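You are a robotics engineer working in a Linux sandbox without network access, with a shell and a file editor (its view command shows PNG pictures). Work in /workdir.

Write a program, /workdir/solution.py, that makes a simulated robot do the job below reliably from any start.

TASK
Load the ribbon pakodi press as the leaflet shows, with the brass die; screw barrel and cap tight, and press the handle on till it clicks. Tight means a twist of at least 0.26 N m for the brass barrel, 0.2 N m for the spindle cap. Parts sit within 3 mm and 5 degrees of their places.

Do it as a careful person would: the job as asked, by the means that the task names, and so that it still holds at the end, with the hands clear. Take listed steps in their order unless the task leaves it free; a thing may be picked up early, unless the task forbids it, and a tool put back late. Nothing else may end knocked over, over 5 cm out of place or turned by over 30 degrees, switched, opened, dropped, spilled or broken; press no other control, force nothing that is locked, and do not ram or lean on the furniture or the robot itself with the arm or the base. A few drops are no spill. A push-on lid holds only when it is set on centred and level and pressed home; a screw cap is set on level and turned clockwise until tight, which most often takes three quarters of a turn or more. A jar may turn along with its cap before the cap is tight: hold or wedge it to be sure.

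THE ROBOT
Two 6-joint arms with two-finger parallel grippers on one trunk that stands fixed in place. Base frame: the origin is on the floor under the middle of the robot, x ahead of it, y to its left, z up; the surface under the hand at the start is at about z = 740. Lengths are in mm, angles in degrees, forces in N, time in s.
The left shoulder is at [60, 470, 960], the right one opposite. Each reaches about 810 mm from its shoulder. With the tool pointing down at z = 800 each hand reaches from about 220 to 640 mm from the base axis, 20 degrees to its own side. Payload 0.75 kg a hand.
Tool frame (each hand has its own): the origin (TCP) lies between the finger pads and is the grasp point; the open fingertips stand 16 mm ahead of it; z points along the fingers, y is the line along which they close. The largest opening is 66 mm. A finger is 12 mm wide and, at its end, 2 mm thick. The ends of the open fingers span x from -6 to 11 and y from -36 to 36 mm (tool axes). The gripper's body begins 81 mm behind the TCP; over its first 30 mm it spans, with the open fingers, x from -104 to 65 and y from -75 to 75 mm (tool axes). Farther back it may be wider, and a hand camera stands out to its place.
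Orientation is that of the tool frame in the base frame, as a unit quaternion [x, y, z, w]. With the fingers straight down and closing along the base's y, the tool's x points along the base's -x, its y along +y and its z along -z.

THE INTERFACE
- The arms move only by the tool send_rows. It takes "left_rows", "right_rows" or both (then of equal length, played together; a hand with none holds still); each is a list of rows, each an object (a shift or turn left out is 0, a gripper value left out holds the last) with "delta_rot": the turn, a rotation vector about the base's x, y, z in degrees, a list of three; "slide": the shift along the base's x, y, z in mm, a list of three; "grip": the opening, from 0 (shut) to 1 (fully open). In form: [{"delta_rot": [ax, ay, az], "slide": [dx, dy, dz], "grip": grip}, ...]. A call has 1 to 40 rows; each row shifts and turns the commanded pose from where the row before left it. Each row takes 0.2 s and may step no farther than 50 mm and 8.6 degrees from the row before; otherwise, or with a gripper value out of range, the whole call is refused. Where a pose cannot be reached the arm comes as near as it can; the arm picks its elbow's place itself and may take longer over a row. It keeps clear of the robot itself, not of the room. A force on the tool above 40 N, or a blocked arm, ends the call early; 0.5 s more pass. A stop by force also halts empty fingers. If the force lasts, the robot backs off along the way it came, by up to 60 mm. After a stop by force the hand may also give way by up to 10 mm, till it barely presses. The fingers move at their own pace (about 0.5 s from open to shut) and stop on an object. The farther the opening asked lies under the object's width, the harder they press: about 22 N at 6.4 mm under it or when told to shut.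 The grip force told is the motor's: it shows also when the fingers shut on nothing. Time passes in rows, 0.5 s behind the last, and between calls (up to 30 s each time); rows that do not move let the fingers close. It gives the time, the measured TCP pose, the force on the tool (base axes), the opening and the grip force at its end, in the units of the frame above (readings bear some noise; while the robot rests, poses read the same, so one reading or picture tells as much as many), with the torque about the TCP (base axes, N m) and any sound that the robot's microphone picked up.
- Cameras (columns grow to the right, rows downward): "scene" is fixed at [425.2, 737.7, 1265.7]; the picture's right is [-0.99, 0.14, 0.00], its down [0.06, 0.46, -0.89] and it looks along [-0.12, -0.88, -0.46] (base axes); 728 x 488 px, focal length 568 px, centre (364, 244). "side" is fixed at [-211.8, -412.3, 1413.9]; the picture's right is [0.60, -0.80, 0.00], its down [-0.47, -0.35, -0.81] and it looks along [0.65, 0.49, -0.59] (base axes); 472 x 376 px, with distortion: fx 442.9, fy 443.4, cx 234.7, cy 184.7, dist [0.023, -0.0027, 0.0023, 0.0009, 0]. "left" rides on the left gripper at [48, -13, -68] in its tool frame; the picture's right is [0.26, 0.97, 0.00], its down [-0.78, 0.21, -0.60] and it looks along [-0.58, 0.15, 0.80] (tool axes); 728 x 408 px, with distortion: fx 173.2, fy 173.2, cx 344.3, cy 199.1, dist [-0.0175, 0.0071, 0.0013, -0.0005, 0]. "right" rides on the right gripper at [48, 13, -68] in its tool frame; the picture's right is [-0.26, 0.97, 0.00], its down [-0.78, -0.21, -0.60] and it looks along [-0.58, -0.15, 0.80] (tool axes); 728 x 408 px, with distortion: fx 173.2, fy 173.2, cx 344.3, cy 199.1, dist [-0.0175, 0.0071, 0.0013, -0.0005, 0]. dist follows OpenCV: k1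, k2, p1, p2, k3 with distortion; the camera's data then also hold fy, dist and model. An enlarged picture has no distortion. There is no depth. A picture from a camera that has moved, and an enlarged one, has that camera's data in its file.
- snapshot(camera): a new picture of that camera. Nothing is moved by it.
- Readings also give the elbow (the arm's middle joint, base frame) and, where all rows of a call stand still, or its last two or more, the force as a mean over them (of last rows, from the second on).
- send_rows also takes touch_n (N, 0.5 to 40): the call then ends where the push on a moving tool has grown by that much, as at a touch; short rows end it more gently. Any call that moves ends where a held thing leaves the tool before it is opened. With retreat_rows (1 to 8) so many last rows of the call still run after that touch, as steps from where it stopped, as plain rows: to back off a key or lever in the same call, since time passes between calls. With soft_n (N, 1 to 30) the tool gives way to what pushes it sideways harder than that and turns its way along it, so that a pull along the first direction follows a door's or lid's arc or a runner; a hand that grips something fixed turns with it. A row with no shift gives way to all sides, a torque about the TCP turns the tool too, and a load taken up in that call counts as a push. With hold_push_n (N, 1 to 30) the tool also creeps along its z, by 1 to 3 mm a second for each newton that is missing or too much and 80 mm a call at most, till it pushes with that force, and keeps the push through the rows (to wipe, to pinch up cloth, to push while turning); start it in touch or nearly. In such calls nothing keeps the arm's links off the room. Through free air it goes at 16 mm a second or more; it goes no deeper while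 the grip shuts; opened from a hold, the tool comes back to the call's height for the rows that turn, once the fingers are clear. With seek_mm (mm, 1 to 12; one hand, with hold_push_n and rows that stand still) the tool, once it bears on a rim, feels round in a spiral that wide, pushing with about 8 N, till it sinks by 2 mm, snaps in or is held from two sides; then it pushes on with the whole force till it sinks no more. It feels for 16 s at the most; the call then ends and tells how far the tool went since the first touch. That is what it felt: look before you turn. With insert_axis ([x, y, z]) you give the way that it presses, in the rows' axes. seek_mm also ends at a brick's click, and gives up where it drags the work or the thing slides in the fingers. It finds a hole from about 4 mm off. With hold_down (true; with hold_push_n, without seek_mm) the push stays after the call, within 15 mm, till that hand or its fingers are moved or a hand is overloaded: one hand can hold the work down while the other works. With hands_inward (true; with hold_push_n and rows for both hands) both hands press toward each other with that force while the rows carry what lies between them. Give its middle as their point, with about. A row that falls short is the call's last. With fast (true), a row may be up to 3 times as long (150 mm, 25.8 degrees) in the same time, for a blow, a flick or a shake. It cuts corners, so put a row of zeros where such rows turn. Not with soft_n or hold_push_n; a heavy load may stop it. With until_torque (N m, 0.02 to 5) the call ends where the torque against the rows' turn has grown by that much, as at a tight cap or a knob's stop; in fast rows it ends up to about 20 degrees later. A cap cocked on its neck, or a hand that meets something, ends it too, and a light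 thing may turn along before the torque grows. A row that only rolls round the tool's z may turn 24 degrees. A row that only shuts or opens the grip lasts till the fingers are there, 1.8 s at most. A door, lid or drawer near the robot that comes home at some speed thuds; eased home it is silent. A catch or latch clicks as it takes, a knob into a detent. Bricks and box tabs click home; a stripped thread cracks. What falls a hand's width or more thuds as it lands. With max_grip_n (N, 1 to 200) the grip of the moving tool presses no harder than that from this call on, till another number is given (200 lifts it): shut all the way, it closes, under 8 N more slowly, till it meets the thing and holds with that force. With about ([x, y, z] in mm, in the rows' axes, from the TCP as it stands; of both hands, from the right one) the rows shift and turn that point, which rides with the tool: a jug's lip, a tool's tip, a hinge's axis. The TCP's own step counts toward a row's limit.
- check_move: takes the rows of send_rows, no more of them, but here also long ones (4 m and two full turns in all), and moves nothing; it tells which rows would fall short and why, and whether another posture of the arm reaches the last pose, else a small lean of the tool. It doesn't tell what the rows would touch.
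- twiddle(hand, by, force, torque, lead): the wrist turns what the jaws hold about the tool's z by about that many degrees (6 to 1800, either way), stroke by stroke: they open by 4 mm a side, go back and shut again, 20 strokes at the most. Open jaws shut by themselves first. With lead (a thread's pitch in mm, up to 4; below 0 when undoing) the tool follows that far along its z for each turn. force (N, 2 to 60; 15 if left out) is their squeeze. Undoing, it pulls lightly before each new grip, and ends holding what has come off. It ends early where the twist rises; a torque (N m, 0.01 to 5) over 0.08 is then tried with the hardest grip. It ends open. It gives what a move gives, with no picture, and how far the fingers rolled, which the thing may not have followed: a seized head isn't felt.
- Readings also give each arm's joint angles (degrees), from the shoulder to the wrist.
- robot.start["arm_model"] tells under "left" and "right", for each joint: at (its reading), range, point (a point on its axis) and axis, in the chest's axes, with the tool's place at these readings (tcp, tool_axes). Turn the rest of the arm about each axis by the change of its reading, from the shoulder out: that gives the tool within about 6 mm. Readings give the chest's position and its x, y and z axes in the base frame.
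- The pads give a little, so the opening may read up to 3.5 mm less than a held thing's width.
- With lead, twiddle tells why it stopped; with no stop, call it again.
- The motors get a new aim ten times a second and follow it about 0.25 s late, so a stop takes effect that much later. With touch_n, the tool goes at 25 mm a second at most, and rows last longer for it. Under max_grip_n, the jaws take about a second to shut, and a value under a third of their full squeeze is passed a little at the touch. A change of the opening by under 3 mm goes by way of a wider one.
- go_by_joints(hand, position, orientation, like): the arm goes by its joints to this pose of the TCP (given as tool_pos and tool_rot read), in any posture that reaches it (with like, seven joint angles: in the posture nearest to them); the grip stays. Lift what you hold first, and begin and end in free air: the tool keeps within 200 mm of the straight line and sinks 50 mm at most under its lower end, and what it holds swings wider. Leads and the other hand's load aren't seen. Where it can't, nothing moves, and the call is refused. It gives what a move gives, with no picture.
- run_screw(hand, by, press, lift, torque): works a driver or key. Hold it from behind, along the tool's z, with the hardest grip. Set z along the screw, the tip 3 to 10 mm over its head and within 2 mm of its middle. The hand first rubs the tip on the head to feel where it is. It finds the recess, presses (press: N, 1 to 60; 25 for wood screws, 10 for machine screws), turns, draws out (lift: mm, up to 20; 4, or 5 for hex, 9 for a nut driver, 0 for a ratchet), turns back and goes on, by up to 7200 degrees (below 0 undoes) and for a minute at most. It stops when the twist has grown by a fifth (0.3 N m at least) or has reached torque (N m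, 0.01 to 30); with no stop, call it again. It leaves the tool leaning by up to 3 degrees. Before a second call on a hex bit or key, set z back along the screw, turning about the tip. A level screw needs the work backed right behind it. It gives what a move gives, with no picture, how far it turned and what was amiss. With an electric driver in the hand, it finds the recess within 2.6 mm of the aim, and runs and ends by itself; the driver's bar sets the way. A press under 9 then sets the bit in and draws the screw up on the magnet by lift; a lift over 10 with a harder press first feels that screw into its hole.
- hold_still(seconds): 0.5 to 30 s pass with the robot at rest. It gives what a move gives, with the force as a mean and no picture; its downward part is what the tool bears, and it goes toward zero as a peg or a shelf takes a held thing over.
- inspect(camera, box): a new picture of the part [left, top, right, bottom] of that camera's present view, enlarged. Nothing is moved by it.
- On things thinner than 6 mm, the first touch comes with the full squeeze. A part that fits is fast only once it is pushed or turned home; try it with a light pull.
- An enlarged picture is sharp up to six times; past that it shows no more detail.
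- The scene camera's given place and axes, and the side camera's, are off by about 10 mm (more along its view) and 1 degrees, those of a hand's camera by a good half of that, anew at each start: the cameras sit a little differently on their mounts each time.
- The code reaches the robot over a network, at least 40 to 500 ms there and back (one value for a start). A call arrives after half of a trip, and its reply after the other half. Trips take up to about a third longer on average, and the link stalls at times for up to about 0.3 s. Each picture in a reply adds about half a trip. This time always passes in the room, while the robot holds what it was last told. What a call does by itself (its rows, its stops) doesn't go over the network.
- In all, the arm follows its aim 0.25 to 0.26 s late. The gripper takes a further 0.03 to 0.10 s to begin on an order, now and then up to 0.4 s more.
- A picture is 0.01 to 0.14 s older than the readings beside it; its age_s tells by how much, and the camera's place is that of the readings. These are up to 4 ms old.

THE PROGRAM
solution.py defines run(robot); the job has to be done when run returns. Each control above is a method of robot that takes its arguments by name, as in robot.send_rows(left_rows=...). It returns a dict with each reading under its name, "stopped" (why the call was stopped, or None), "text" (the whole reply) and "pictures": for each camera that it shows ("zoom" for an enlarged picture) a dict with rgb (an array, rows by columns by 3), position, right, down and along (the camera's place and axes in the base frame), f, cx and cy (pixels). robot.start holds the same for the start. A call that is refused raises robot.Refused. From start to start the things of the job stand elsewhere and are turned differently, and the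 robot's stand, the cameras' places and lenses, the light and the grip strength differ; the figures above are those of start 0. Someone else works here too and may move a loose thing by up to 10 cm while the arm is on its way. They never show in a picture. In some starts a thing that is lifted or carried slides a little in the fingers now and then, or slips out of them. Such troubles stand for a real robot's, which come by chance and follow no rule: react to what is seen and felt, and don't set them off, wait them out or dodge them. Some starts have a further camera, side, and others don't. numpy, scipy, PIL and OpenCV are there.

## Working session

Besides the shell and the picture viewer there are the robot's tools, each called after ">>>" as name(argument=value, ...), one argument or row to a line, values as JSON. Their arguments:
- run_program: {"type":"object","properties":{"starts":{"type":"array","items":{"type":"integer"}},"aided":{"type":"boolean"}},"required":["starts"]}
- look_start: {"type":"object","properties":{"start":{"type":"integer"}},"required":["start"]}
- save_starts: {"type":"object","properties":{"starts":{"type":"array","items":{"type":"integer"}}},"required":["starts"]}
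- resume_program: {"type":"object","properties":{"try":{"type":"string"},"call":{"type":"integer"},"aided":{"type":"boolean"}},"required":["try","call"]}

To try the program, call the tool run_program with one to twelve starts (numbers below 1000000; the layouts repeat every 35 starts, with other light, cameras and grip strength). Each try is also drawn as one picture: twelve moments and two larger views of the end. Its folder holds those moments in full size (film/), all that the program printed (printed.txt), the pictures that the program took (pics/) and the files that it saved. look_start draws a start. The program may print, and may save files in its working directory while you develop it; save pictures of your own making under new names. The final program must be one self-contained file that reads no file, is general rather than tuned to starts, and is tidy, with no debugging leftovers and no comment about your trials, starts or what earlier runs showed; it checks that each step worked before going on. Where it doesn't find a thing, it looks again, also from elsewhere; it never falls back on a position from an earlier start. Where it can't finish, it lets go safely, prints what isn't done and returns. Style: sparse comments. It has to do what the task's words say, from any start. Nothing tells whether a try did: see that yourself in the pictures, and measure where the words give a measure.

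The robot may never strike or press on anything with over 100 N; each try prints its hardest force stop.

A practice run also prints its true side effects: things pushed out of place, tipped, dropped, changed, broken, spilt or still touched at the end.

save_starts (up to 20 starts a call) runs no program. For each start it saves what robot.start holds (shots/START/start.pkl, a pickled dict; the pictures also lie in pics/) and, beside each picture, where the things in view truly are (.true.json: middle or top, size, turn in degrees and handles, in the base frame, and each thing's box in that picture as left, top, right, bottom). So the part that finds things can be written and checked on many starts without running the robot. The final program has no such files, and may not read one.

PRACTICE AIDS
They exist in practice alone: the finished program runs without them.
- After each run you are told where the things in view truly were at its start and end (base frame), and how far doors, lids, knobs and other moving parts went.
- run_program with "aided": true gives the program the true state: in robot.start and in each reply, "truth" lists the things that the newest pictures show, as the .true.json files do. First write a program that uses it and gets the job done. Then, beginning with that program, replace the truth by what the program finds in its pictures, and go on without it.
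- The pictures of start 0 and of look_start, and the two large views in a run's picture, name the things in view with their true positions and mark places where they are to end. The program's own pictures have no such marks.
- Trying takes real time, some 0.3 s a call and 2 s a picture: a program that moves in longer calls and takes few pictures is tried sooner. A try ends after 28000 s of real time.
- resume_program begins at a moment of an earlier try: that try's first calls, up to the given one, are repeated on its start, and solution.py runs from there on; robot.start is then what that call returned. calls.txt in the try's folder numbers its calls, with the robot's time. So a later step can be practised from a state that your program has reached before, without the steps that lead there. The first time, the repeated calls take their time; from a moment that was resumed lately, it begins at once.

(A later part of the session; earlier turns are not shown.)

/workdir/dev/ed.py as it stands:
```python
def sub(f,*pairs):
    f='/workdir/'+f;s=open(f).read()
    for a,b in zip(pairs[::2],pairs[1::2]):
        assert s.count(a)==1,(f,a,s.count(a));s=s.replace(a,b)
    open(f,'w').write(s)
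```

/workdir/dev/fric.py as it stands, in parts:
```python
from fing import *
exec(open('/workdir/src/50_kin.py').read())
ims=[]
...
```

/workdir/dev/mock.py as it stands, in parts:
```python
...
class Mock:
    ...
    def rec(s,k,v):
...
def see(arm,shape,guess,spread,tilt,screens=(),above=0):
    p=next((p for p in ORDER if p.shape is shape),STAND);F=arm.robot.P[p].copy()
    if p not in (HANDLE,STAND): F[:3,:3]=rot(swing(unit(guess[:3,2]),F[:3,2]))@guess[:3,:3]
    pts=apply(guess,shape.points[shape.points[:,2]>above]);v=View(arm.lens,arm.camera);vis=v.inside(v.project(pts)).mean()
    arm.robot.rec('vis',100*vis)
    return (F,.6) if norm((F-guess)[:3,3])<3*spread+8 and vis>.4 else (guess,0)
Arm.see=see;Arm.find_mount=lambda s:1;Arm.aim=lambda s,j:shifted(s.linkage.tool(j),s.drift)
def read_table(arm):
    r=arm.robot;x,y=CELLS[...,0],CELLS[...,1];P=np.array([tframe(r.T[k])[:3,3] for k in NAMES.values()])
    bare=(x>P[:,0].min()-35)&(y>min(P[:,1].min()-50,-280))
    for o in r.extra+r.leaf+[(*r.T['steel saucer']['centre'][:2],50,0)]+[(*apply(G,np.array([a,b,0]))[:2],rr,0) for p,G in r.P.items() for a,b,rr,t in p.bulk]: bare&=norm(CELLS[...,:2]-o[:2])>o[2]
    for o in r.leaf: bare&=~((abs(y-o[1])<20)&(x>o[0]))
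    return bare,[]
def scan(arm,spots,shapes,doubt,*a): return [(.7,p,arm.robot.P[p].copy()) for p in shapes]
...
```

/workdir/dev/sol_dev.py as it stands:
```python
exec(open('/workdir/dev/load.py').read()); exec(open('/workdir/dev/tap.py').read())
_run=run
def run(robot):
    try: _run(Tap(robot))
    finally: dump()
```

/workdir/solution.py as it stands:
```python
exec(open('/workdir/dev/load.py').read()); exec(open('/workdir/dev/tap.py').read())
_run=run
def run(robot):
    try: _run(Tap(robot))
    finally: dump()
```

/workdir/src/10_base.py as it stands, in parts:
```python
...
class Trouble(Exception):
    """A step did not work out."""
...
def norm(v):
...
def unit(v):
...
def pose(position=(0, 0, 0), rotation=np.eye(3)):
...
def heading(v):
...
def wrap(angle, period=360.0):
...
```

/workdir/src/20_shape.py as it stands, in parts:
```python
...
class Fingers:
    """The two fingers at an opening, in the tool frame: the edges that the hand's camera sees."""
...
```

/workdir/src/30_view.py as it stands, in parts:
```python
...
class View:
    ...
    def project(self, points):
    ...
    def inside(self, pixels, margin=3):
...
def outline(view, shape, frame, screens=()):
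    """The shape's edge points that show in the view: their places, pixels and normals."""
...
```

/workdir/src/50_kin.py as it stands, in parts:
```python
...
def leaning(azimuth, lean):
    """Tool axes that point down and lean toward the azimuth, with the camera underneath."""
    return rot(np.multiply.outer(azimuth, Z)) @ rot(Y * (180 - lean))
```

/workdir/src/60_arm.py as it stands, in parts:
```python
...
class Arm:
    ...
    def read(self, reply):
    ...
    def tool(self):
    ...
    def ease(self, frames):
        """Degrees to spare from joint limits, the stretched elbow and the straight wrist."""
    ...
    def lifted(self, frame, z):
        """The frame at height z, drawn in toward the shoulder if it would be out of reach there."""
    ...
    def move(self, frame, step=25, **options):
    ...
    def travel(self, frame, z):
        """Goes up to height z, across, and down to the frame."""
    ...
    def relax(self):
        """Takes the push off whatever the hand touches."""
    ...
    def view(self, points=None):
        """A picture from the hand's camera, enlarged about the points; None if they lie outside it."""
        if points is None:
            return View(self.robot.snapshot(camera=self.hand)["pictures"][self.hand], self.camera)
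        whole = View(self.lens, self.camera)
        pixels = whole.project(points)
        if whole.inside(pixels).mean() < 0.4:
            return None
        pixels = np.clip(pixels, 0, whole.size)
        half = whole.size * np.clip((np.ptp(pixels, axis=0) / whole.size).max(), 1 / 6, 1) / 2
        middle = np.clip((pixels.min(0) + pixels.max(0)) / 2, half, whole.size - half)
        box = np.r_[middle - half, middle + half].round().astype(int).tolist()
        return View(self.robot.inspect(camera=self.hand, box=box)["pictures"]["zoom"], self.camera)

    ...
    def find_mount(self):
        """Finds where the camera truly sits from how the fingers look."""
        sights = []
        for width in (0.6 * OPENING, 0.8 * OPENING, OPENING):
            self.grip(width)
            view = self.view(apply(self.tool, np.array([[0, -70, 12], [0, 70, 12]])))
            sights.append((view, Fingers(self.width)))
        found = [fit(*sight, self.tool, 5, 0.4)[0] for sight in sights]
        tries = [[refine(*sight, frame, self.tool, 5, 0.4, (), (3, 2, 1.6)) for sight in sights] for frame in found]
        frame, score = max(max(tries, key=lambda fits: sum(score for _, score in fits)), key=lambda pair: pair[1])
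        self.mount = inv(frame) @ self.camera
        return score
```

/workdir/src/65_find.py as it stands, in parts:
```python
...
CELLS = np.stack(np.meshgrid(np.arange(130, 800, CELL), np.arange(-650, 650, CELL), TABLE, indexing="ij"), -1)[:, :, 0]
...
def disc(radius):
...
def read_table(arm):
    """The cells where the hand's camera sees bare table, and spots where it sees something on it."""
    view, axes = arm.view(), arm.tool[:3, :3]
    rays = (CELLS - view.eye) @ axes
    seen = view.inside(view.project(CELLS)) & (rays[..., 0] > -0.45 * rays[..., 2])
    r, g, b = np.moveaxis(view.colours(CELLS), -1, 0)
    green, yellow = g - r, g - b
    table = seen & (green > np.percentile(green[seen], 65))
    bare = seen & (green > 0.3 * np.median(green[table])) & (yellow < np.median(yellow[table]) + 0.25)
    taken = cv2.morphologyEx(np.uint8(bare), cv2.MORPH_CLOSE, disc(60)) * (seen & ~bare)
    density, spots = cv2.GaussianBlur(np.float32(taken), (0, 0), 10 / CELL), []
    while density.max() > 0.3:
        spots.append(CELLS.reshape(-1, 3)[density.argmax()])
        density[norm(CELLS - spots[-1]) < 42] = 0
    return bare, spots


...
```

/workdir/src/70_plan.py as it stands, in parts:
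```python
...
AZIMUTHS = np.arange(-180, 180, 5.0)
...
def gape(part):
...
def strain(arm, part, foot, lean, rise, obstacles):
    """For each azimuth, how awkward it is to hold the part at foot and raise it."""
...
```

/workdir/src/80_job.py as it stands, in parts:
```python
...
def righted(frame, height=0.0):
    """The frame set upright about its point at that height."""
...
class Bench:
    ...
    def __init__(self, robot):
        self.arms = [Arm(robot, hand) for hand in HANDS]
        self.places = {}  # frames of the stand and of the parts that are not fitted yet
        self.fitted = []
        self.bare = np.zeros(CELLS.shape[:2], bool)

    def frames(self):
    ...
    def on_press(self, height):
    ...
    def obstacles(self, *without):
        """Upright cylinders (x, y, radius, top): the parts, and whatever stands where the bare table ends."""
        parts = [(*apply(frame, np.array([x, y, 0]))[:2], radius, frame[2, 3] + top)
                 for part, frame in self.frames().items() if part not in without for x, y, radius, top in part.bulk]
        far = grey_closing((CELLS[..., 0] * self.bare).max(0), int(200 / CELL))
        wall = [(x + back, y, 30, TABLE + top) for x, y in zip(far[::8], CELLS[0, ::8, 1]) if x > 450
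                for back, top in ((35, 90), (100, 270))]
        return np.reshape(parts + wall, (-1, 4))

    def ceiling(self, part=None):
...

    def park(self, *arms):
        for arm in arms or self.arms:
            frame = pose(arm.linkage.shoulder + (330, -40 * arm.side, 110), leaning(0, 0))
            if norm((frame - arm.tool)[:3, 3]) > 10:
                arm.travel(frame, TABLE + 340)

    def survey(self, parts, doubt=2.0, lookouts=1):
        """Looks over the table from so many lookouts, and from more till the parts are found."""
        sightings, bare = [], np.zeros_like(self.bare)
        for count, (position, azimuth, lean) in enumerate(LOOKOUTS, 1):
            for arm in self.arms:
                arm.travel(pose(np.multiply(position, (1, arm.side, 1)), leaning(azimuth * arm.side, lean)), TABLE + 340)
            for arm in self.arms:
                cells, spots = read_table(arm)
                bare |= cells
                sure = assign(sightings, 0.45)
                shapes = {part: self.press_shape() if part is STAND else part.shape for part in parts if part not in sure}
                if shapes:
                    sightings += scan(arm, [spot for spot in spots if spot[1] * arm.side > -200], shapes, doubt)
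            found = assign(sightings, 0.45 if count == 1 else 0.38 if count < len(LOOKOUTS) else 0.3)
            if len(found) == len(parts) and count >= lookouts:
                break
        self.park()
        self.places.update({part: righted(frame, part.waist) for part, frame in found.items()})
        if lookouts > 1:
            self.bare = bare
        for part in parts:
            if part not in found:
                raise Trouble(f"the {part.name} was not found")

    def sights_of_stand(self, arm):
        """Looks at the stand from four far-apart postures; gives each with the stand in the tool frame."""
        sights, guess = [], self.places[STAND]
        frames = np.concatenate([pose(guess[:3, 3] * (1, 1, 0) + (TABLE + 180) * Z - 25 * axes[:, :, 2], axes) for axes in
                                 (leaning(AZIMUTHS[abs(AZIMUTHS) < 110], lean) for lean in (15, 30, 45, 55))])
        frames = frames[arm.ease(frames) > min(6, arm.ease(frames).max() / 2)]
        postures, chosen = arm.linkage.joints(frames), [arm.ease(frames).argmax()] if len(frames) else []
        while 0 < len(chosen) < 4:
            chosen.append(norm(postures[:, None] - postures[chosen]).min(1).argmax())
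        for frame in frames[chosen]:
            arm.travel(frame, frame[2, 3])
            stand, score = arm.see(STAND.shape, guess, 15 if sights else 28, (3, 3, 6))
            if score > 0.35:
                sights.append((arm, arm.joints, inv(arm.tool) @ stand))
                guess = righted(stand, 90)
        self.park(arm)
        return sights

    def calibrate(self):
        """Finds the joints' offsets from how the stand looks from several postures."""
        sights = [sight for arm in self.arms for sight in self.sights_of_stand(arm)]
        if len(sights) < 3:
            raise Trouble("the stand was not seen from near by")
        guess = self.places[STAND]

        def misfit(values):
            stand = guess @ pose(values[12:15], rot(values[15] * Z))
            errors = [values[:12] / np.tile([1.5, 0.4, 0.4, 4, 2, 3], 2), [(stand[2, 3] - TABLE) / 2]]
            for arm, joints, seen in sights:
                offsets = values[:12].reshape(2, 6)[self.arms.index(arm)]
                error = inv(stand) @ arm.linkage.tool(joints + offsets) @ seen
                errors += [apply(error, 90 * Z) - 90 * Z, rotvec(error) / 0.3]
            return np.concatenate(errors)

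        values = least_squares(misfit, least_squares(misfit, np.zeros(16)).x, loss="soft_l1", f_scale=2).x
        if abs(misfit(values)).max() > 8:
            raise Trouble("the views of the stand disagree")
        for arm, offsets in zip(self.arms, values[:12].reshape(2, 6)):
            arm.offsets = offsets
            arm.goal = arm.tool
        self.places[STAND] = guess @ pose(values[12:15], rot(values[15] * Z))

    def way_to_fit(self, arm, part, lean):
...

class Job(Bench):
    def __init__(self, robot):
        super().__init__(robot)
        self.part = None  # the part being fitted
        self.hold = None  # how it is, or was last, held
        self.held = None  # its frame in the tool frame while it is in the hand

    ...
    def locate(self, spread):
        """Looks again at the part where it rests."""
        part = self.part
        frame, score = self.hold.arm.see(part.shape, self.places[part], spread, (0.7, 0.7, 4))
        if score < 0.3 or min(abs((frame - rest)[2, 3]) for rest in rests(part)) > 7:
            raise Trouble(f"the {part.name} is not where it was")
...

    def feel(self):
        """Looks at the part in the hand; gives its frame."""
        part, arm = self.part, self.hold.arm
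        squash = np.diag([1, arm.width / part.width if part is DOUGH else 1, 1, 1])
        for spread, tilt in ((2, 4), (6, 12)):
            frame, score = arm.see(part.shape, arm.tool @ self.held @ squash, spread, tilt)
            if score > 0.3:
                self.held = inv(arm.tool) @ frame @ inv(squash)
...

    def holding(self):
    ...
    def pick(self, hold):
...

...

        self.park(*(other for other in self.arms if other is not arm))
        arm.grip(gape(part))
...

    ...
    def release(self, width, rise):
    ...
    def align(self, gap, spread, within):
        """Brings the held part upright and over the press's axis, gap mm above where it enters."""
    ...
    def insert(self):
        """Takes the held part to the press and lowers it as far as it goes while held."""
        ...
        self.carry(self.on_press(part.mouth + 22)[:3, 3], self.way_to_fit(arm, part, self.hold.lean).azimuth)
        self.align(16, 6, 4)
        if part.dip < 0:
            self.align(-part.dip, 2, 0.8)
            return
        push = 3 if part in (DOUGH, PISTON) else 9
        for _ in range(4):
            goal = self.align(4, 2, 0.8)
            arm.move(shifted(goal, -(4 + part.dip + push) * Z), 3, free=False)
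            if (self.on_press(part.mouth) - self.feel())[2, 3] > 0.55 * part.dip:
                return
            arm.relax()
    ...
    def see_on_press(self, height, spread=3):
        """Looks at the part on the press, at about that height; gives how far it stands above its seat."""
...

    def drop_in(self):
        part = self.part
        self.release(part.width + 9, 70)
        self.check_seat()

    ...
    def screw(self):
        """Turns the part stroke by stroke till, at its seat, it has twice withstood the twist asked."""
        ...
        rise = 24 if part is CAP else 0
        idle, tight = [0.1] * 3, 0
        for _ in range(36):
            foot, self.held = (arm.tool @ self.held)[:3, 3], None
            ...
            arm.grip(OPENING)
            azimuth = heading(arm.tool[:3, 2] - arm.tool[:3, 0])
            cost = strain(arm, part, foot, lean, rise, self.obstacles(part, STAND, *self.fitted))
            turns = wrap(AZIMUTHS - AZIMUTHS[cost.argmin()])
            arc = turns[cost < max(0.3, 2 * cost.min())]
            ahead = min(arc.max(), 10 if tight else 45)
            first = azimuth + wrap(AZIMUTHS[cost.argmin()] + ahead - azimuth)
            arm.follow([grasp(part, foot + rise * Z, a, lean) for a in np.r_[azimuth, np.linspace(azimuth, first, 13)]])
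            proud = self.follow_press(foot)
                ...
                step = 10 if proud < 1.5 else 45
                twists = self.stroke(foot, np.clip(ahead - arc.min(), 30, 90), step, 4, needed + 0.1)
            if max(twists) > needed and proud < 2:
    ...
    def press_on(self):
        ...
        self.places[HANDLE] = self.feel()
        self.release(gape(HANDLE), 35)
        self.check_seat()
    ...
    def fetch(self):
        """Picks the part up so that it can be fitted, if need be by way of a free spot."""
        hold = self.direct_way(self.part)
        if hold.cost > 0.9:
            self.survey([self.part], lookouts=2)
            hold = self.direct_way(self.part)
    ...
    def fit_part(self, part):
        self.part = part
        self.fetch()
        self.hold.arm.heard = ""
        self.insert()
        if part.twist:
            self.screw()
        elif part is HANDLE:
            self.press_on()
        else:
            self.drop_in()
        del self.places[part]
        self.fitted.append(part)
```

```bash
cd /workdir && cat > /tmp/e1.py <<'EOF'
exec(open('/workdir/dev/ed.py').read())
sub('src/50_kin.py','''    return rot(np.multiply.outer(azimuth, Z)) @ rot(Y * (180 - lean))
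''','''    return rot(np.multiply.outer(azimuth, Z)) @ rot(Y * (180 - lean))


def azimuth_of(frame):
    return wrap(heading(frame[:3, 1]) - 90)
''')
sub('src/60_arm.py','whole.inside(pixels).mean() < 0.4','whole.inside(pixels).mean() < 0.15')
sub('src/65_find.py','''    """The cells where the hand's camera sees bare table, and spots where it sees something on it."""''',
'''    """The cells where the hand's camera sees bare table, those that things cover, and spots among these."""''',
'return bare, spots','return bare, taken > 0, spots')
sub('src/80_job.py',
'''        self.bare = np.zeros(CELLS.shape[:2], bool)
''','''        self.bare, self.covered = np.zeros((2, *CELLS.shape[:2]), bool)
''',
'''        """Upright cylinders (x, y, radius, top): the parts, and whatever stands where the bare table ends."""''',
'''        """Upright cylinders (x, y, radius, top): the parts, low clutter, and what stands where the bare table ends."""''',
'''        return np.reshape(parts + wall, (-1, 4))
''','''        cells = CELLS[::4, ::4][self.covered[::4, ::4]]
        for part in self.places.keys() & without:
            cells = cells[norm(cells[:, :2] - self.places[part][:2, 3]) > 68]
        return np.reshape(parts + wall + [(x, y, 12, z + 31) for x, y, z in cells], (-1, 4))
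''',
'''        sightings, bare = [], np.zeros_like(self.bare)
''','''        sightings, bare, covered = [], False, False
''',
'''                cells, spots = read_table(arm)
                bare |= cells
''','''                free, taken, spots = read_table(arm)
                bare, covered = bare | free, covered | taken
''',
'''            self.bare = bare
''','''            self.bare, self.covered = bare, covered & ~bare
''',
'''        sights, guess = [], self.places[STAND]
        frames = np.concatenate([pose(guess[:3, 3] * (1, 1, 0) + (TABLE + 180) * Z - 25 * axes[:, :, 2], axes) for axes in
                                 (leaning(AZIMUTHS[abs(AZIMUTHS) < 110], lean) for lean in (15, 30, 45, 55))])
        frames = frames[arm.ease(frames) > min(6, arm.ease(frames).max() / 2)]
''','''        sights = []
        axes = np.concatenate([leaning(AZIMUTHS[abs(AZIMUTHS) < 110], lean) for lean in (15, 30, 45, 55)])
        above = self.on_press(180)[:3, 3]
        for back in range(0, 250, 40):
            frames = pose(above + back * unit(arm.linkage.shoulder - above) - 25 * axes[:, :, 2], axes)
            frames = frames[arm.ease(frames) > 6]
            if len(frames) > 25:
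                break
''',
'''            stand, score = arm.see(STAND.shape, guess, 15 if sights else 28, (3, 3, 6))
            if score > 0.35:
                sights.append((arm, arm.joints, inv(arm.tool) @ stand))
                guess = righted(stand, 90)
''','''            stand, score = arm.see(STAND.shape, self.places[STAND], 15 if sights else 28, (3, 3, 6))
            if score < 0.62:
                spots = [spot for spot in read_table(arm)[2] if norm((spot - above)[:2]) < 300]
                others = [(other, match) for match, _, other in scan(arm, spots, {STAND: STAND.shape}, 12)]
                stand, score = max([(stand, score), *others], key=lambda pair: pair[1])
                stand, score = arm.see(STAND.shape, stand, 8, (3, 3, 6))
            if score > 0.4:
                sights.append((arm, arm.joints, inv(arm.tool) @ stand))
                self.places[STAND] = righted(stand, 90)
''',
'''        if len(sights) < 3:
            raise Trouble("the stand was not seen from near by")
''','',
'''        values = least_squares(misfit, least_squares(misfit, np.zeros(16)).x, loss="soft_l1", f_scale=2).x
        if abs(misfit(values)).max() > 8:
            raise Trouble("the views of the stand disagree")
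''','''        while len(sights) > 2:
            values = least_squares(misfit, least_squares(misfit, np.zeros(16)).x, loss="soft_l1", f_scale=2).x
            errors = abs(misfit(values)[13:]).reshape(-1, 6).max(1)
            if errors.max() < 6:
                break
            del sights[errors.argmax()]
        else:
            raise Trouble("the views of the stand disagree")
''',
'''            if (self.on_press(part.mouth) - self.feel())[2, 3] > 0.55 * part.dip:
''','''            held = arm.tool @ self.held if part is PISTON else self.feel()
            if (self.on_press(part.mouth) - held)[2, 3] > 0.55 * part.dip:
''',
'''        self.release(part.width + 9, 70)
''','''        self.release(part.width + 9, 30)
''',
'''        part = self.part
        frame = self.see_on_press(part.seat)
''','''        part, arm = self.part, self.hold.arm
        above = self.on_press(max(part.mouth + 70, part.seat + part.height + 45))[:3, 3]
        arm.move(arm.lifted(pose(above, leaning(azimuth_of(arm.tool), min(self.hold.lean, 30))), above[2]))
        frame = self.see_on_press(part.seat)
''',
'''        idle, tight = [0.1] * 3, 0
''','''        least, most = free_arc(arm, strain(arm, part, (arm.tool @ self.held)[:3, 3], lean, rise,
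                                           self.obstacles(part, STAND, *self.fitted)))
        idle, tight = [0.1] * 3, 0
''',
'''            azimuth = heading(arm.tool[:3, 2] - arm.tool[:3, 0])
            cost = strain(arm, part, foot, lean, rise, self.obstacles(part, STAND, *self.fitted))
            turns = wrap(AZIMUTHS - AZIMUTHS[cost.argmin()])
            arc = turns[cost < max(0.3, 2 * cost.min())]
            ahead = min(arc.max(), 10 if tight else 45)
            first = azimuth + wrap(AZIMUTHS[cost.argmin()] + ahead - azimuth)
''','''            first = (least + most) / 2 + 10 if tight else most
            azimuth = first + wrap(azimuth_of(arm.tool) - first)
''',
'np.clip(ahead - arc.min(), 30, 90)','most - least',
'self.release(gape(HANDLE), 35)','self.release(gape(HANDLE), 30)')
open('/workdir/src/70_plan.py','a').write('''def free_arc(arm, cost):
    """The azimuths on either side of the hand's own between which it turns with ease."""
    azimuth = azimuth_of(arm.tool)
    turns = wrap(AZIMUTHS - azimuth)
    awkward = turns[cost > max(0.3, 2 * cost[abs(turns) < 20].min())]
    return (azimuth + min(awkward[awkward < 0].max(initial=-50) + 5, -15),
            azimuth + max(awkward[awkward > 0].min(initial=50) - 5, 15))


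''')
sub('dev/mock.py','return bare,[]','return bare,(cv2.morphologyEx(np.uint8(bare),cv2.MORPH_CLOSE,disc(60))>0)&~bare,[]',
"r.extra+r.leaf+[(*r.T['steel saucer']['centre'][:2],50,0)]","r.extra+r.leaf+[(*r.T[k]['centre'][:2],50,0) for k in ['steel saucer','die rest'] if k in r.T]",
"vis=v.inside(v.project(pts)).mean()\n    arm.robot.rec('vis',100*vis)","vis=v.inside(v.project(pts)).mean()\n    arm.robot.rec('vis',100*vis);arm.robot.rec('pts',len(outline(v,shape,guess,[*screens,(Fingers(arm.width),arm.tool)])[0]))",
"(F,.6) if norm((F-guess)[:3,3])<3*spread+8 and vis>.4","(F,.7) if norm((F-guess)[:3,3])<3*spread+8 and vis>.15",
"vis=60)","vis=60,pts=45)")
EOF
python3 /tmp/e1.py && tail -c 900 src/70_plan.py && time OMP_NUM_THREADS=1 python3 dev/mock.py
```

```text
ost += (wrap(AZIMUTHS - heading(frame[:3, 0]), 180) / 22) ** 4
    return Hold(arm, lean, AZIMUTHS[cost.argmin()], cost.min())


def way_to_fit(arm, part, stand, lean, obstacles):
    depth = max(part.dip, 0) + (6 if part.twist else 0)
    cost = strain(arm, part, apply(stand, (part.mouth - depth) * Z), lean, depth + 20, obstacles)
    if part.twist:
        cost = np.mean([np.roll(cost, step) for step in range(-4, 5)], 0)
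    return Hold(arm, lean, AZIMUTHS[cost.argmin()], cost.min())


def free_arc(arm, cost):
    """The azimuths on either side of the hand's own between which it turns with ease."""
    azimuth = azimuth_of(arm.tool)
    turns = wrap(AZIMUTHS - azimuth)
    awkward = turns[cost > max(0.3, 2 * cost[abs(turns) < 20].min())]
    return (azimuth + min(awkward[awkward < 0].max(initial=-50) + 5, -15),
            azimuth + max(awkward[awkward > 0].min(initial=50) - 5, 15))


 0 6 t730 l35/0.2 l40/0.1 r40/0.1 r40/0.1 r40/0.2 r35/0.3 | vis 52-
 1 6 t706 l20/0.2 l40/0.1 l35/0.1 r30/0.2 r35/0.3 r10/0.4 | ease -10- vis 48-
 2 6 t753 l40/0.4 r40/0.1 l55/0.3 r40/0.2 r40/0.2 r35/0.8 | vis 48- pts 26oll
 3 6 t706 l25/0.4 l40/0.1 l40/0.0 r40/0.1 r30/0.2 r20/0.3 | ease -4- hands 58- vis 49-
 4 6 t688 l40/0.5 r40/0.2 l45/0.2 r40/0.1 r40/0.2 r10/0.6 | vis 52-
 5 6 t683 l40/0.2 r35/0.1 l40/0.1 r40/0.1 r35/0.2 r40/0.4 | vis 53-
 6 6 t683 l40/0.1 l35/0.1 r40/0.1 r40/0.1 r30/0.3 r40/0.6 | vis 50-
 7 6 t716 l35/0.2 l40/0.1 l40/0.4 r25/0.2 r35/0.2 r20/0.4 | vis 52-
 8 6 t820 l40/0.2 l45/0.2 l50/0.3 r40/0.2 r40/0.2 r45/0.6 | vis 50- pts 34oll
 9 6 t882 l35/0.1 l40/0.1 l40/0.1 l20/0.2 r50/0.5 r10/0.4 relay handle l40/0.3 | vis 53cap
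10 6 t718 l40/0.4 r40/0.1 l45/0.4 r30/0.2 r40/0.2 r25/0.3 | ease -7- vis 48- pts 44oll
11 6 t709 l40/0.1 l40/0.2 l40/0.1 r30/0.2 r30/0.3 r40/0.2 | ease -7- vis 54-
12 6 t777 l40/0.2 l40/0.2 l45/0.2 r40/0.2 r40/0.2 r35/0.2 | vis 54-
13 6 t742 l30/0.2 l40/0.0 l40/0.1 r40/0.1 r35/0.2 r0/0.4 relay handle r40/0.3 | vis 55-
14 6 t794 l40/0.3 l45/0.2 l50/0.3 r45/0.2 r45/0.6 r50/0.4 | vis 38dle pts 41oll
15 6 t719 l30/0.2 l40/0.0 l40/0.0 r40/0.2 r35/0.2 r30/0.2 | vis 50-
16 6 t711 l35/0.5 l35/0.1 l40/0.1 r40/0.1 r30/0.4 r20/2.2 | ease -4dle vis 53-
17 6 t728 l35/0.1 l40/0.2 l40/0.1 r40/0.2 r40/0.2 r25/0.3 | vis 56-
18 6 t747 l40/0.2 l45/0.3 l50/0.2 r40/0.2 r40/0.2 r40/0.2 | vis 55- pts 42oll
19 6 t725 l20/0.2 l35/0.3 l40/0.0 r30/0.2 l30/0.3 r35/0.3 | vis 49-
20 6 t749 l30/0.2 r40/0.2 l40/0.1 l40/0.2 r40/0.2 r40/0.3 | hands 52- vis 56-
21 6 t705 l40/0.2 l40/0.2 l45/0.1 r40/0.1 r30/0.2 r40/0.3 | vis 52-
22 6 t841 l40/0.1 l40/0.1 l40/0.1 r40/0.1 relay piston l40/0.3 r40/0.3 relay le cap l40/0.4 l45/0.8 | vis 48-
23 6 t796 l40/0.1 l40/0.1 r40/0.1 r40/0.1 r40/0.2 r0/0.4 relay handle r40/0.3 | vis 50-
24 6 t708 l25/0.3 l40/0.0 l40/0.0 r40/0.1 l40/0.2 l50/1.0 | vis 42dle
25 6 t783 l40/0.2 l40/0.1 l45/0.1 r25/0.2 l40/0.4 r30/0.2 | vis 53-
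26 6 t793 l45/0.2 l45/0.2 r40/0.0 r40/0.1 r30/0.3 r40/0.2 | vis 49-
27 6 t777 l30/0.1 l40/0.1 l40/0.0 r40/0.2 r35/1.2 r10/0.4 relay handle r40/0.4 | vis 49-
28 6 t748 l30/0.2 l40/0.1 l40/0.0 l40/0.1 l40/0.3 r40/1.6 relay handle l30/0.4 | ease -4- vis 56-
29 6 t742 l35/0.2 l40/0.1 l40/0.1 r40/0.1 r35/0.3 r0/0.4 relay handle r40/0.3 | vis 54-
30 6 t856 r35/0.3 l50/0.5 l55/0.4 r30/0.2 r30/0.2 r40/0.2 | hands 34- vis 53- pts 18oll
31 6 t740 l45/0.3 r40/0.1 l50/0.3 r35/0.1 r35/0.2 r40/0.2 | vis 53- pts 30oll
32 6 t786 l35/0.2 l40/0.1 l40/0.1 r35/0.1 r40/0.2 r0/0.4 relay handle r40/0.3 | vis 49-
33 6 t688 l35/0.2 l40/0.1 l45/0.1 r40/0.1 r35/0.3 r40/0.3 | vis 50-
34 6 t882 l55/0.7 l60/0.7 l60/0.6 r40/0.1 r40/0.4 r45/0.6 | vis 26rel pts 7oll
real	1m26.940s
user	2m46.884s
sys	0m3.790s
```

```bash
cd /workdir && cat > /tmp/e2.py <<'EOF'
exec(open('/workdir/dev/ed.py').read())
sub('src/80_job.py',
'''        part, arm = self.part, self.hold.arm
        above = self.on_press(max(part.mouth + 70, part.seat + part.height + 45))[:3, 3]
        arm.move(arm.lifted(pose(above, leaning(azimuth_of(arm.tool), min(self.hold.lean, 30))), above[2]))
        frame = self.see_on_press(part.seat)
''','''        part = self.part
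        self.overlook()
        frame = self.see_on_press(part.seat)
''',
'''    def drop_in(self):
''','''    def overlook(self):
        """Takes an empty hand to where it sees into the press."""
        part, last = self.part, self.hold.arm
        self.hold = min((self.way_to_fit(arm, part, 30) for arm in self.arms),
                        key=lambda hold: hold.cost + 0.5 * (hold.arm is not last))
        arm, above = self.hold.arm, self.on_press(max(part.mouth + 60, part.seat + part.height + 45))[:3, 3]
        self.park(self.other(arm))
        arm.travel(arm.lifted(pose(above, leaning(self.hold.azimuth, 30)), above[2]), above[2] - 15)

    def drop_in(self):
''',
'''    def park(self, *arms):
''','''    def other(self, arm):
        return self.arms[arm is self.arms[0]]

    def park(self, *arms):
''',
'self.park(*(other for other in self.arms if other is not arm))','self.park(self.other(arm))',
'''        self.part = part
        self.fetch()
        self.hold.arm.heard = ""
        self.insert()
        if part.twist:
            self.screw()
        elif part is HANDLE:
            self.press_on()
        else:
            self.drop_in()
        del self.places[part]
        self.fitted.append(part)
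''','''        self.part, self.entered = part, False
        for attempt in range(ATTEMPTS):
            try:
                if attempt:
                    self.recover()
                if not self.entered:
                    self.fetch()
                    self.insert()
                self.screw() if part.twist else self.press_on() if part is HANDLE else self.drop_in()
            except Trouble as trouble:
                print(f"Fitting the {part.name}: {trouble}.")
            else:
                del self.places[part]
                self.fitted.append(part)
                return
        raise Trouble(f"the {part.name} could not be fitted")

    def recover(self):
        if self.entered:
            raise Trouble("it is on the press")
        if self.hold:
            arm = self.hold.arm
            if self.held is not None and self.holding():
                arm.relax()
                arm.move(arm.lifted(arm.tool, arm.tool[2, 3] + 60), 10)
            else:
                self.release(OPENING, 60)
        self.park()
        self.survey([STAND, *ORDER[len(self.fitted):]], lookouts=2)
''',
'''        """Picks the part up so that it can be fitted, if need be by way of a free spot."""
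''','''        """Picks the part up so that it can be fitted, if need be by way of a free spot."""
        if self.held is not None:
            return
''',
'''            self.align(-part.dip, 2, 0.8)
            return
''','''            self.align(-part.dip, 2, 0.8)
            self.entered = True
            return
''',
'''0.55 * part.dip:
''','''0.55 * part.dip:
                self.entered = True
''',
'''        self.align(16, 6, 4)
''','''        self.align(16, 6, 4)
        arm.heard = ""
''',
'''class Job(Bench):
''','''ATTEMPTS = 4


class Job(Bench):
''')
EOF
python3 /tmp/e2.py && time OMP_NUM_THREADS=1 python3 dev/mock.py 2 8 30 31 34 14; cp dev/sol_dev.py solution.py
```

```text
 2 6 t757 l40/0.4 r40/0.1 l55/0.3 r40/0.2 r40/0.2 r35/0.8 | vis 48-
 8 3 t482 l40/0.2 l45/0.2 l50/0.3 | ease -2oll vis 0oll pts 0oll
30 6 t859 r35/0.3 l50/0.5 l55/0.4 r30/0.2 r30/0.2 r40/0.2 | hands 34- vis 53-
31 6 t750 l45/0.3 r40/0.1 l50/0.3 r35/0.1 r35/0.2 r40/0.2 | vis 53-
34 6 t904 l55/0.7 l60/0.7 l60/0.6 r40/0.1 r40/0.4 r45/0.6 | vis 26rel pts 0oll
14 3 t419 l40/0.3 l45/0.2 l50/0.3 | vis 0oll pts 0oll
Fitting the dough roll: the dough roll is not seen on the press.
Fitting the dough roll: it is on the press.
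Fitting the dough roll: it is on the press.
Fitting the dough roll: it is on the press.
Not done: the dough roll could not be fitted
Fitting the dough roll: the dough roll is not seen on the press.
Fitting the dough roll: it is on the press.
Fitting the dough roll: it is on the press.
Fitting the dough roll: it is on the press.
Not done: the dough roll could not be fitted
real	0m11.180s
user	0m20.334s
sys	0m0.759s
```

>>> run_program(
  starts=[109,121,133,140,141,142,143,145,146,147],
)

```text
start 109: the program ran to its end; ended at 803 s after 644 calls; force stops 0; side effects: none; picture: runs/016_start109/film.png
truly, at the start (base frame, mm): press stand middle [447.0, -121.0, 791.0], turned -98.0 degrees; slotted die middle [398.0, 138.0, 768.0], turned -93.0 degrees; dough roll middle [362.0, 232.0, 773.0], turned 152.0 degrees; brass piston middle [437.0, -470.0, 753.0], turned 69.0 degrees; brass barrel middle [487.0, 42.0, 785.0], turned -166.0 degrees; spindle cap middle [549.0, -420.0, 792.0], turned -125.0 degrees; cross handle middle [406.0, -299.0, 753.0], turned -152.0 degrees; sev die middle [393.0, 52.0, 768.0], turned -93.0 degrees; die rest middle [395.0, 95.0, 753.0], turned -93.0 degrees; steel saucer middle [520.0, 210.0, 746.0], turned -90.0 degrees
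truly, at the end (base frame, mm): press stand middle [446.0, -120.0, 791.0], turned -98.0 degrees; slotted die middle [425.0, -115.0, 830.0], turned 176.0 degrees; dough roll middle [425.0, -117.0, 865.0], turned -163.0 degrees; brass piston middle [424.0, -117.0, 911.0], turned -21.0 degrees; brass barrel middle [424.0, -117.0, 877.0], turned 136.0 degrees; spindle cap middle [424.0, -117.0, 962.0], turned 35.0 degrees; cross handle middle [424.0, -117.0, 1013.0], turned 18.0 degrees; steel saucer middle [520.0, 210.0, 746.0], turned -90.0 degrees

start 121: the program ran to its end; ended at 2025 s after 2225 calls; force stops 0; side effects: none; picture: runs/016_start121/film.png
truly, at the start (base frame, mm): press stand middle [334.0, -140.0, 791.0], turned -122.0 degrees; slotted die middle [277.0, 234.0, 768.0], turned -92.0 degrees; dough roll middle [327.0, 325.0, 773.0], turned 30.0 degrees; brass piston middle [499.0, -414.0, 753.0], turned 16.0 degrees; brass barrel middle [365.0, 92.0, 785.0], turned -70.0 degrees; spindle cap middle [351.0, -317.0, 792.0], turned 99.0 degrees; cross handle middle [245.0, -368.0, 753.0], turned 21.0 degrees; sev die middle [273.0, 148.0, 768.0], turned -92.0 degrees; die rest middle [275.0, 191.0, 753.0], turned -92.0 degrees; steel saucer middle [420.0, 210.0, 746.0], turned -90.0 degrees; leaflet middle [678.0, -91.0, 873.0], turned -92.0 degrees
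truly, at the end (base frame, mm): press stand middle [334.0, -143.0, 791.0], turned -126.0 degrees; slotted die middle [317.0, -129.0, 830.0], turned -67.0 degrees; dough roll middle [316.0, -131.0, 865.0], turned -90.0 degrees; brass piston middle [316.0, -130.0, 911.0], turned 66.0 degrees; brass barrel middle [317.0, -129.0, 877.0], turned -164.0 degrees; spindle cap middle [317.0, -129.0, 962.0], turned -54.0 degrees; cross handle middle [239.0, -325.0, 753.0], turned 20.0 degrees; steel saucer middle [420.0, 210.0, 746.0], turned -90.0 degrees; empty tin middle [560.0, 610.0, 763.0], turned -90.0 degrees; die rest middle [275.0, 191.0, 753.0], turned -92.0 degrees; sev die middle [273.0, 148.0, 768.0], turned -92.0 degrees
Fitting the handle: the right arm was stopped: stopped in row 8 (right hand): the held thing left the tool; the commanded pose is now the measured one.
Fitting the handle: the handle is not where it was.
Fitting the handle: the handle is not where it was.
Fitting the handle: the handle is not where it was.
Not done: the handle could not be fitted

start 133: the program ran to its end; ended at 1136 s after 974 calls; force stops 0; side effects: none; picture: runs/016_start133/film.png
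truly, at the start (base frame, mm): press stand middle [479.0, 111.0, 791.0], turned -170.0 degrees; slotted die middle [334.0, 403.0, 768.0], turned -86.0 degrees; dough roll middle [547.0, 461.0, 773.0], turned 62.0 degrees; brass piston middle [330.0, 91.0, 753.0], turned 83.0 degrees; brass barrel middle [303.0, 199.0, 785.0], turned -162.0 degrees; spindle cap middle [434.0, -48.0, 792.0], turned 76.0 degrees; cross handle middle [589.0, -130.0, 753.0], turned -62.0 degrees; sev die middle [340.0, 317.0, 768.0], turned -86.0 degrees; die rest middle [337.0, 360.0, 753.0], turned -86.0 degrees; steel saucer middle [559.0, 392.0, 746.0], turned -110.0 degrees; leaflet middle [745.0, 137.0, 873.0], turned -88.0 degrees
truly, at the end (base frame, mm): press stand middle [478.0, 111.0, 791.0], turned -170.0 degrees; slotted die middle [474.0, 133.0, 830.0], turned 14.0 degrees; dough roll middle [474.0, 134.0, 865.0], turned 132.0 degrees; brass piston middle [475.0, 133.0, 911.0], turned 68.0 degrees; brass barrel middle [474.0, 133.0, 877.0], turned -45.0 degrees; spindle cap middle [474.0, 133.0, 962.0], turned 125.0 degrees; cross handle middle [589.0, -130.0, 753.0], turned -62.0 degrees; leaflet middle [745.0, 137.0, 873.0], turned -88.0 degrees; sev die middle [340.0, 317.0, 768.0], turned -86.0 degrees; die rest middle [337.0, 360.0, 753.0], turned -86.0 degrees; steel saucer middle [559.0, 392.0, 746.0], turned -110.0 degrees
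Fitting the handle: the right arm was stopped: out of reach.
Fitting the handle: the right arm was stopped: out of reach.
Fitting the handle: the right arm was stopped: out of reach.
Fitting the handle: the right arm was stopped: out of reach.
Not done: the handle could not be fitted

start 140: the program ran to its end; ended at 611 s after 579 calls; force stops 0; side effects: press dough broken; picture: runs/016_start140/film.png
truly, at the start (base frame, mm): press stand middle [456.0, -56.0, 791.0], turned 86.0 degrees; slotted die middle [317.0, 261.0, 768.0], turned -101.0 degrees; dough roll middle [265.0, 46.0, 773.0], turned 101.0 degrees; brass piston middle [302.0, -153.0, 753.0], turned -23.0 degrees; brass barrel middle [499.0, 125.0, 785.0], turned 45.0 degrees; spindle cap middle [500.0, -205.0, 792.0], turned 3.0 degrees; cross handle middle [380.0, -299.0, 753.0], turned 170.0 degrees; sev die middle [300.0, 177.0, 768.0], turned -101.0 degrees; die rest middle [309.0, 219.0, 753.0], turned -101.0 degrees; steel saucer middle [470.0, 260.0, 746.0], turned -90.0 degrees
truly, at the end (base frame, mm): press stand middle [482.0, -38.0, 791.0], turned 70.0 degrees; slotted die middle [503.0, -44.0, 830.0], turned -49.0 degrees; dough roll middle [265.0, 50.0, 773.0], turned 101.0 degrees; brass piston middle [302.0, -153.0, 753.0], turned -23.0 degrees; brass barrel middle [502.0, -45.0, 877.0], turned 57.0 degrees; spindle cap middle [500.0, -205.0, 792.0], turned 3.0 degrees; cross handle middle [380.0, -299.0, 753.0], turned 170.0 degrees; sev die middle [300.0, 177.0, 768.0], turned -101.0 degrees; die rest middle [309.0, 219.0, 753.0], turned -101.0 degrees; steel saucer middle [470.0, 260.0, 746.0], turned -90.0 degrees; empty tin middle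 [610.0, 660.0, 763.0], turned -90.0 degrees
Fitting the dough roll: the dough roll is not seen in the hand.
Fitting the dough roll: the dough roll is not where it was.
Fitting the dough roll: the dough roll is not where it was.
Fitting the dough roll: the dough roll is not where it was.
Not done: the dough roll could not be fitted

start 141: the program ran to its end; ended at 907 s after 647 calls; force stops 0; side effects: none; picture: runs/016_start141/film.png
truly, at the start (base frame, mm): press stand middle [299.0, -30.0, 791.0], turned -6.0 degrees; slotted die middle [269.0, 275.0, 768.0], turned -96.0 degrees; dough roll middle [336.0, 380.0, 773.0], turned 0.0 degrees; brass piston middle [300.0, -254.0, 753.0], turned -122.0 degrees; brass barrel middle [477.0, 65.0, 785.0], turned -121.0 degrees; spindle cap middle [482.0, -145.0, 792.0], turned 38.0 degrees; cross handle middle [443.0, -272.0, 753.0], turned -134.0 degrees; sev die middle [260.0, 189.0, 768.0], turned -96.0 degrees; die rest middle [265.0, 232.0, 753.0], turned -96.0 degrees; steel saucer middle [420.0, 310.0, 746.0], turned -90.0 degrees; leaflet middle [680.0, 11.0, 873.0], turned -99.0 degrees
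truly, at the end (base frame, mm): press stand middle [299.0, -29.0, 791.0], turned -8.0 degrees; slotted die middle [297.0, -50.0, 830.0], turned -27.0 degrees; dough roll middle [296.0, -54.0, 865.0], turned 66.0 degrees; brass piston middle [296.0, -51.0, 911.0], turned -110.0 degrees; brass barrel middle [297.0, -51.0, 877.0], turned -152.0 degrees; spindle cap middle [297.0, -51.0, 962.0], turned -172.0 degrees; cross handle middle [297.0, -51.0, 1013.0], turned -125.0 degrees; steel saucer middle [420.0, 310.0, 746.0], turned -90.0 degrees; die rest middle [265.0, 232.0, 753.0], turned -96.0 degrees; sev die middle [260.0, 189.0, 768.0], turned -96.0 degrees

start 142: the program ran to its end; ended at 995 s after 798 calls; force stops 0; side effects: none; picture: runs/016_start142/film.png
truly, at the start (base frame, mm): press stand middle [514.0, -57.0, 791.0], turned 9.0 degrees; slotted die middle [329.0, 250.0, 768.0], turned -84.0 degrees; dough roll middle [498.0, 106.0, 773.0], turned 175.0 degrees; brass piston middle [590.0, -195.0, 753.0], turned -13.0 degrees; brass barrel middle [308.0, 46.0, 785.0], turned 56.0 degrees; spindle cap middle [342.0, -121.0, 792.0], turned -131.0 degrees; cross handle middle [414.0, -319.0, 753.0], turned 7.0 degrees; sev die middle [338.0, 164.0, 768.0], turned -84.0 degrees; die rest middle [333.0, 207.0, 753.0], turned -84.0 degrees; steel saucer middle [520.0, 260.0, 746.0], turned -90.0 degrees
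truly, at the end (base frame, mm): press stand middle [515.0, -59.0, 791.0], turned 6.0 degrees; slotted die middle [516.0, -81.0, 830.0], turned -20.0 degrees; dough roll middle [516.0, -80.0, 865.0], turned 140.0 degrees; brass piston middle [518.0, -81.0, 911.0], turned 3.0 degrees; brass barrel middle [517.0, -81.0, 877.0], turned -82.0 degrees; spindle cap middle [517.0, -81.0, 962.0], turned -121.0 degrees; cross handle middle [517.0, -81.0, 1013.0], turned 62.0 degrees; steel saucer middle [520.0, 260.0, 746.0], turned -90.0 degrees; die rest middle [333.0, 207.0, 753.0], turned -84.0 degrees; sev die middle [338.0, 164.0, 768.0], turned -84.0 degrees

start 143: the program ran to its end; ended at 759 s after 660 calls; force stops 0; side effects: none; picture: runs/016_start143/film.png
truly, at the start (base frame, mm): press stand middle [276.0, -37.0, 791.0], turned 153.0 degrees; slotted die middle [236.0, 292.0, 768.0], turned -88.0 degrees; dough roll middle [348.0, 139.0, 773.0], turned -62.0 degrees; brass piston middle [429.0, -213.0, 753.0], turned -15.0 degrees; brass barrel middle [450.0, 184.0, 785.0], turned 100.0 degrees; spindle cap middle [315.0, -279.0, 792.0], turned -108.0 degrees; cross handle middle [459.0, -35.0, 753.0], turned -146.0 degrees; sev die middle [239.0, 206.0, 768.0], turned -88.0 degrees; die rest middle [238.0, 249.0, 753.0], turned -88.0 degrees; steel saucer middle [420.0, 310.0, 746.0], turned -90.0 degrees; leaflet middle [645.0, 36.0, 873.0], turned -88.0 degrees
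truly, at the end (base frame, mm): press stand middle [276.0, -36.0, 791.0], turned 152.0 degrees; slotted die middle [287.0, -16.0, 830.0], turned -53.0 degrees; dough roll middle [285.0, -16.0, 865.0], turned -52.0 degrees; brass piston middle [286.0, -17.0, 911.0], turned 5.0 degrees; brass barrel middle [286.0, -17.0, 877.0], turned -103.0 degrees; spindle cap middle [286.0, -17.0, 962.0], turned 42.0 degrees; cross handle middle [286.0, -17.0, 1013.0], turned -110.0 degrees; steel saucer middle [420.0, 310.0, 746.0], turned -90.0 degrees; die rest middle [238.0, 249.0, 753.0], turned -88.0 degrees; sev die middle [239.0, 206.0, 768.0], turned -88.0 degrees

start 145: the program ran to its end; ended at 687 s after 465 calls; force stops 0; side effects: none; picture: runs/016_start145/film.png
truly, at the start (base frame, mm): press stand middle [535.0, -21.0, 791.0], turned -103.0 degrees; slotted die middle [358.0, 276.0, 768.0], turned -85.0 degrees; dough roll middle [475.0, 145.0, 773.0], turned -52.0 degrees; brass piston middle [365.0, -144.0, 753.0], turned -45.0 degrees; brass barrel middle [336.0, -14.0, 785.0], turned 172.0 degrees; spindle cap middle [467.0, -292.0, 792.0], turned -33.0 degrees; cross handle middle [377.0, -297.0, 753.0], turned 84.0 degrees; sev die middle [367.0, 190.0, 768.0], turned -85.0 degrees; die rest middle [362.0, 233.0, 753.0], turned -85.0 degrees
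truly, at the end (base frame, mm): press stand middle [536.0, -22.0, 791.0], turned -104.0 degrees; slotted die middle [514.0, -17.0, 830.0], turned -25.0 degrees; dough roll middle [515.0, -16.0, 865.0], turned -27.0 degrees; brass piston middle [515.0, -16.0, 911.0], turned 50.0 degrees; brass barrel middle [514.0, -17.0, 877.0], turned -137.0 degrees; spindle cap middle [520.0, -10.0, 970.0], turned -82.0 degrees; cross handle middle [377.0, -297.0, 753.0], turned 84.0 degrees; leaflet middle [775.0, 12.0, 873.0], turned -88.0 degrees; sev die middle [367.0, 190.0, 768.0], turned -85.0 degrees; die rest middle [362.0, 233.0, 753.0], turned -85.0 degrees; steel saucer middle [520.0, 310.0, 746.0], turned -90.0 degrees
Fitting the spindle cap: the spindle cap is not seen on the press.
Fitting the spindle cap: it is on the press.
Fitting the spindle cap: it is on the press.
Fitting the spindle cap: it is on the press.
Not done: the spindle cap could not be fitted

start 146: the program ran to its end; ended at 605 s after 502 calls; force stops 0; side effects: press dough broken; picture: runs/016_start146/film.png
truly, at the start (base frame, mm): press stand middle [492.0, -31.0, 791.0], turned 177.0 degrees; slotted die middle [387.0, 207.0, 768.0], turned -82.0 degrees; dough roll middle [298.0, 12.0, 773.0], turned 20.0 degrees; brass piston middle [525.0, -300.0, 753.0], turned -95.0 degrees; brass barrel middle [508.0, 109.0, 785.0], turned 93.0 degrees; spindle cap middle [515.0, -188.0, 792.0], turned 99.0 degrees; cross handle middle [352.0, -193.0, 753.0], turned -158.0 degrees; sev die middle [399.0, 122.0, 768.0], turned -82.0 degrees; die rest middle [393.0, 164.0, 753.0], turned -82.0 degrees; steel saucer middle [520.0, 260.0, 746.0], turned -90.0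 degrees
truly, at the end (base frame, mm): press stand middle [497.0, -30.0, 791.0], turned 171.0 degrees; slotted die middle [501.0, -10.0, 830.0], turned -2.0 degrees; dough roll middle [299.0, 13.0, 773.0], turned 20.0 degrees; brass piston middle [525.0, -300.0, 753.0], turned -95.0 degrees; brass barrel middle [500.0, -9.0, 877.0], turned 103.0 degrees; spindle cap middle [515.0, -188.0, 792.0], turned 99.0 degrees; cross handle middle [352.0, -193.0, 753.0], turned -158.0 degrees; sev die middle [399.0, 121.0, 768.0], turned -82.0 degrees; die rest middle [393.0, 164.0, 753.0], turned -82.0 degrees; steel saucer middle [520.0, 260.0, 746.0], turned -90.0 degrees; leaflet middle [730.0, -36.0, 873.0], turned -90.0 degrees
Fitting the dough roll: the fingers missed the dough roll.
Fitting the dough roll: the dough roll is not where it was.
Fitting the dough roll: the dough roll is not where it was.
Fitting the dough roll: the dough roll is not where it was.
Not done: the dough roll could not be fitted

start 147: the program ran to its end; ended at 899 s after 1048 calls; force stops 0; side effects: press dough broken; picture: runs/016_start147/film.png
truly, at the start (base frame, mm): press stand middle [436.0, -91.0, 791.0], turned -98.0 degrees; slotted die middle [268.0, 177.0, 768.0], turned -99.0 degrees; dough roll middle [239.0, 301.0, 773.0], turned -23.0 degrees; brass piston middle [249.0, -282.0, 753.0], turned 80.0 degrees; brass barrel middle [456.0, 74.0, 785.0], turned 178.0 degrees; spindle cap middle [395.0, -312.0, 792.0], turned -126.0 degrees; cross handle middle [246.0, -194.0, 753.0], turned -14.0 degrees; sev die middle [255.0, 92.0, 768.0], turned -99.0 degrees; die rest middle [262.0, 135.0, 753.0], turned -99.0 degrees; steel saucer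 middle [420.0, 210.0, 746.0], turned -90.0 degrees; leaflet middle [695.0, -119.0, 873.0], turned -80.0 degrees
truly, at the end (base frame, mm): press stand middle [426.0, -92.0, 791.0], turned -108.0 degrees; slotted die middle [406.0, -85.0, 830.0], turned -17.0 degrees; dough roll middle [361.0, 322.0, 757.0], turned 55.0 degrees; brass piston middle [249.0, -282.0, 753.0], turned 80.0 degrees; brass barrel middle [405.0, -85.0, 877.0], turned -165.0 degrees; spindle cap middle [395.0, -312.0, 792.0], turned -126.0 degrees; cross handle middle [246.0, -194.0, 753.0], turned -14.0 degrees; steel saucer middle [420.0, 210.0, 746.0], turned -90.0 degrees; empty tin middle [560.0, 610.0, 763.0], turned -90.0 degrees
Fitting the dough roll: the fingers missed the dough roll.
Fitting the dough roll: the dough roll is not where it was.
Fitting the dough roll: the dough roll is not seen in the hand.
Fitting the dough roll: the dough roll was not found.
Not done: the dough roll could not be fitted
```

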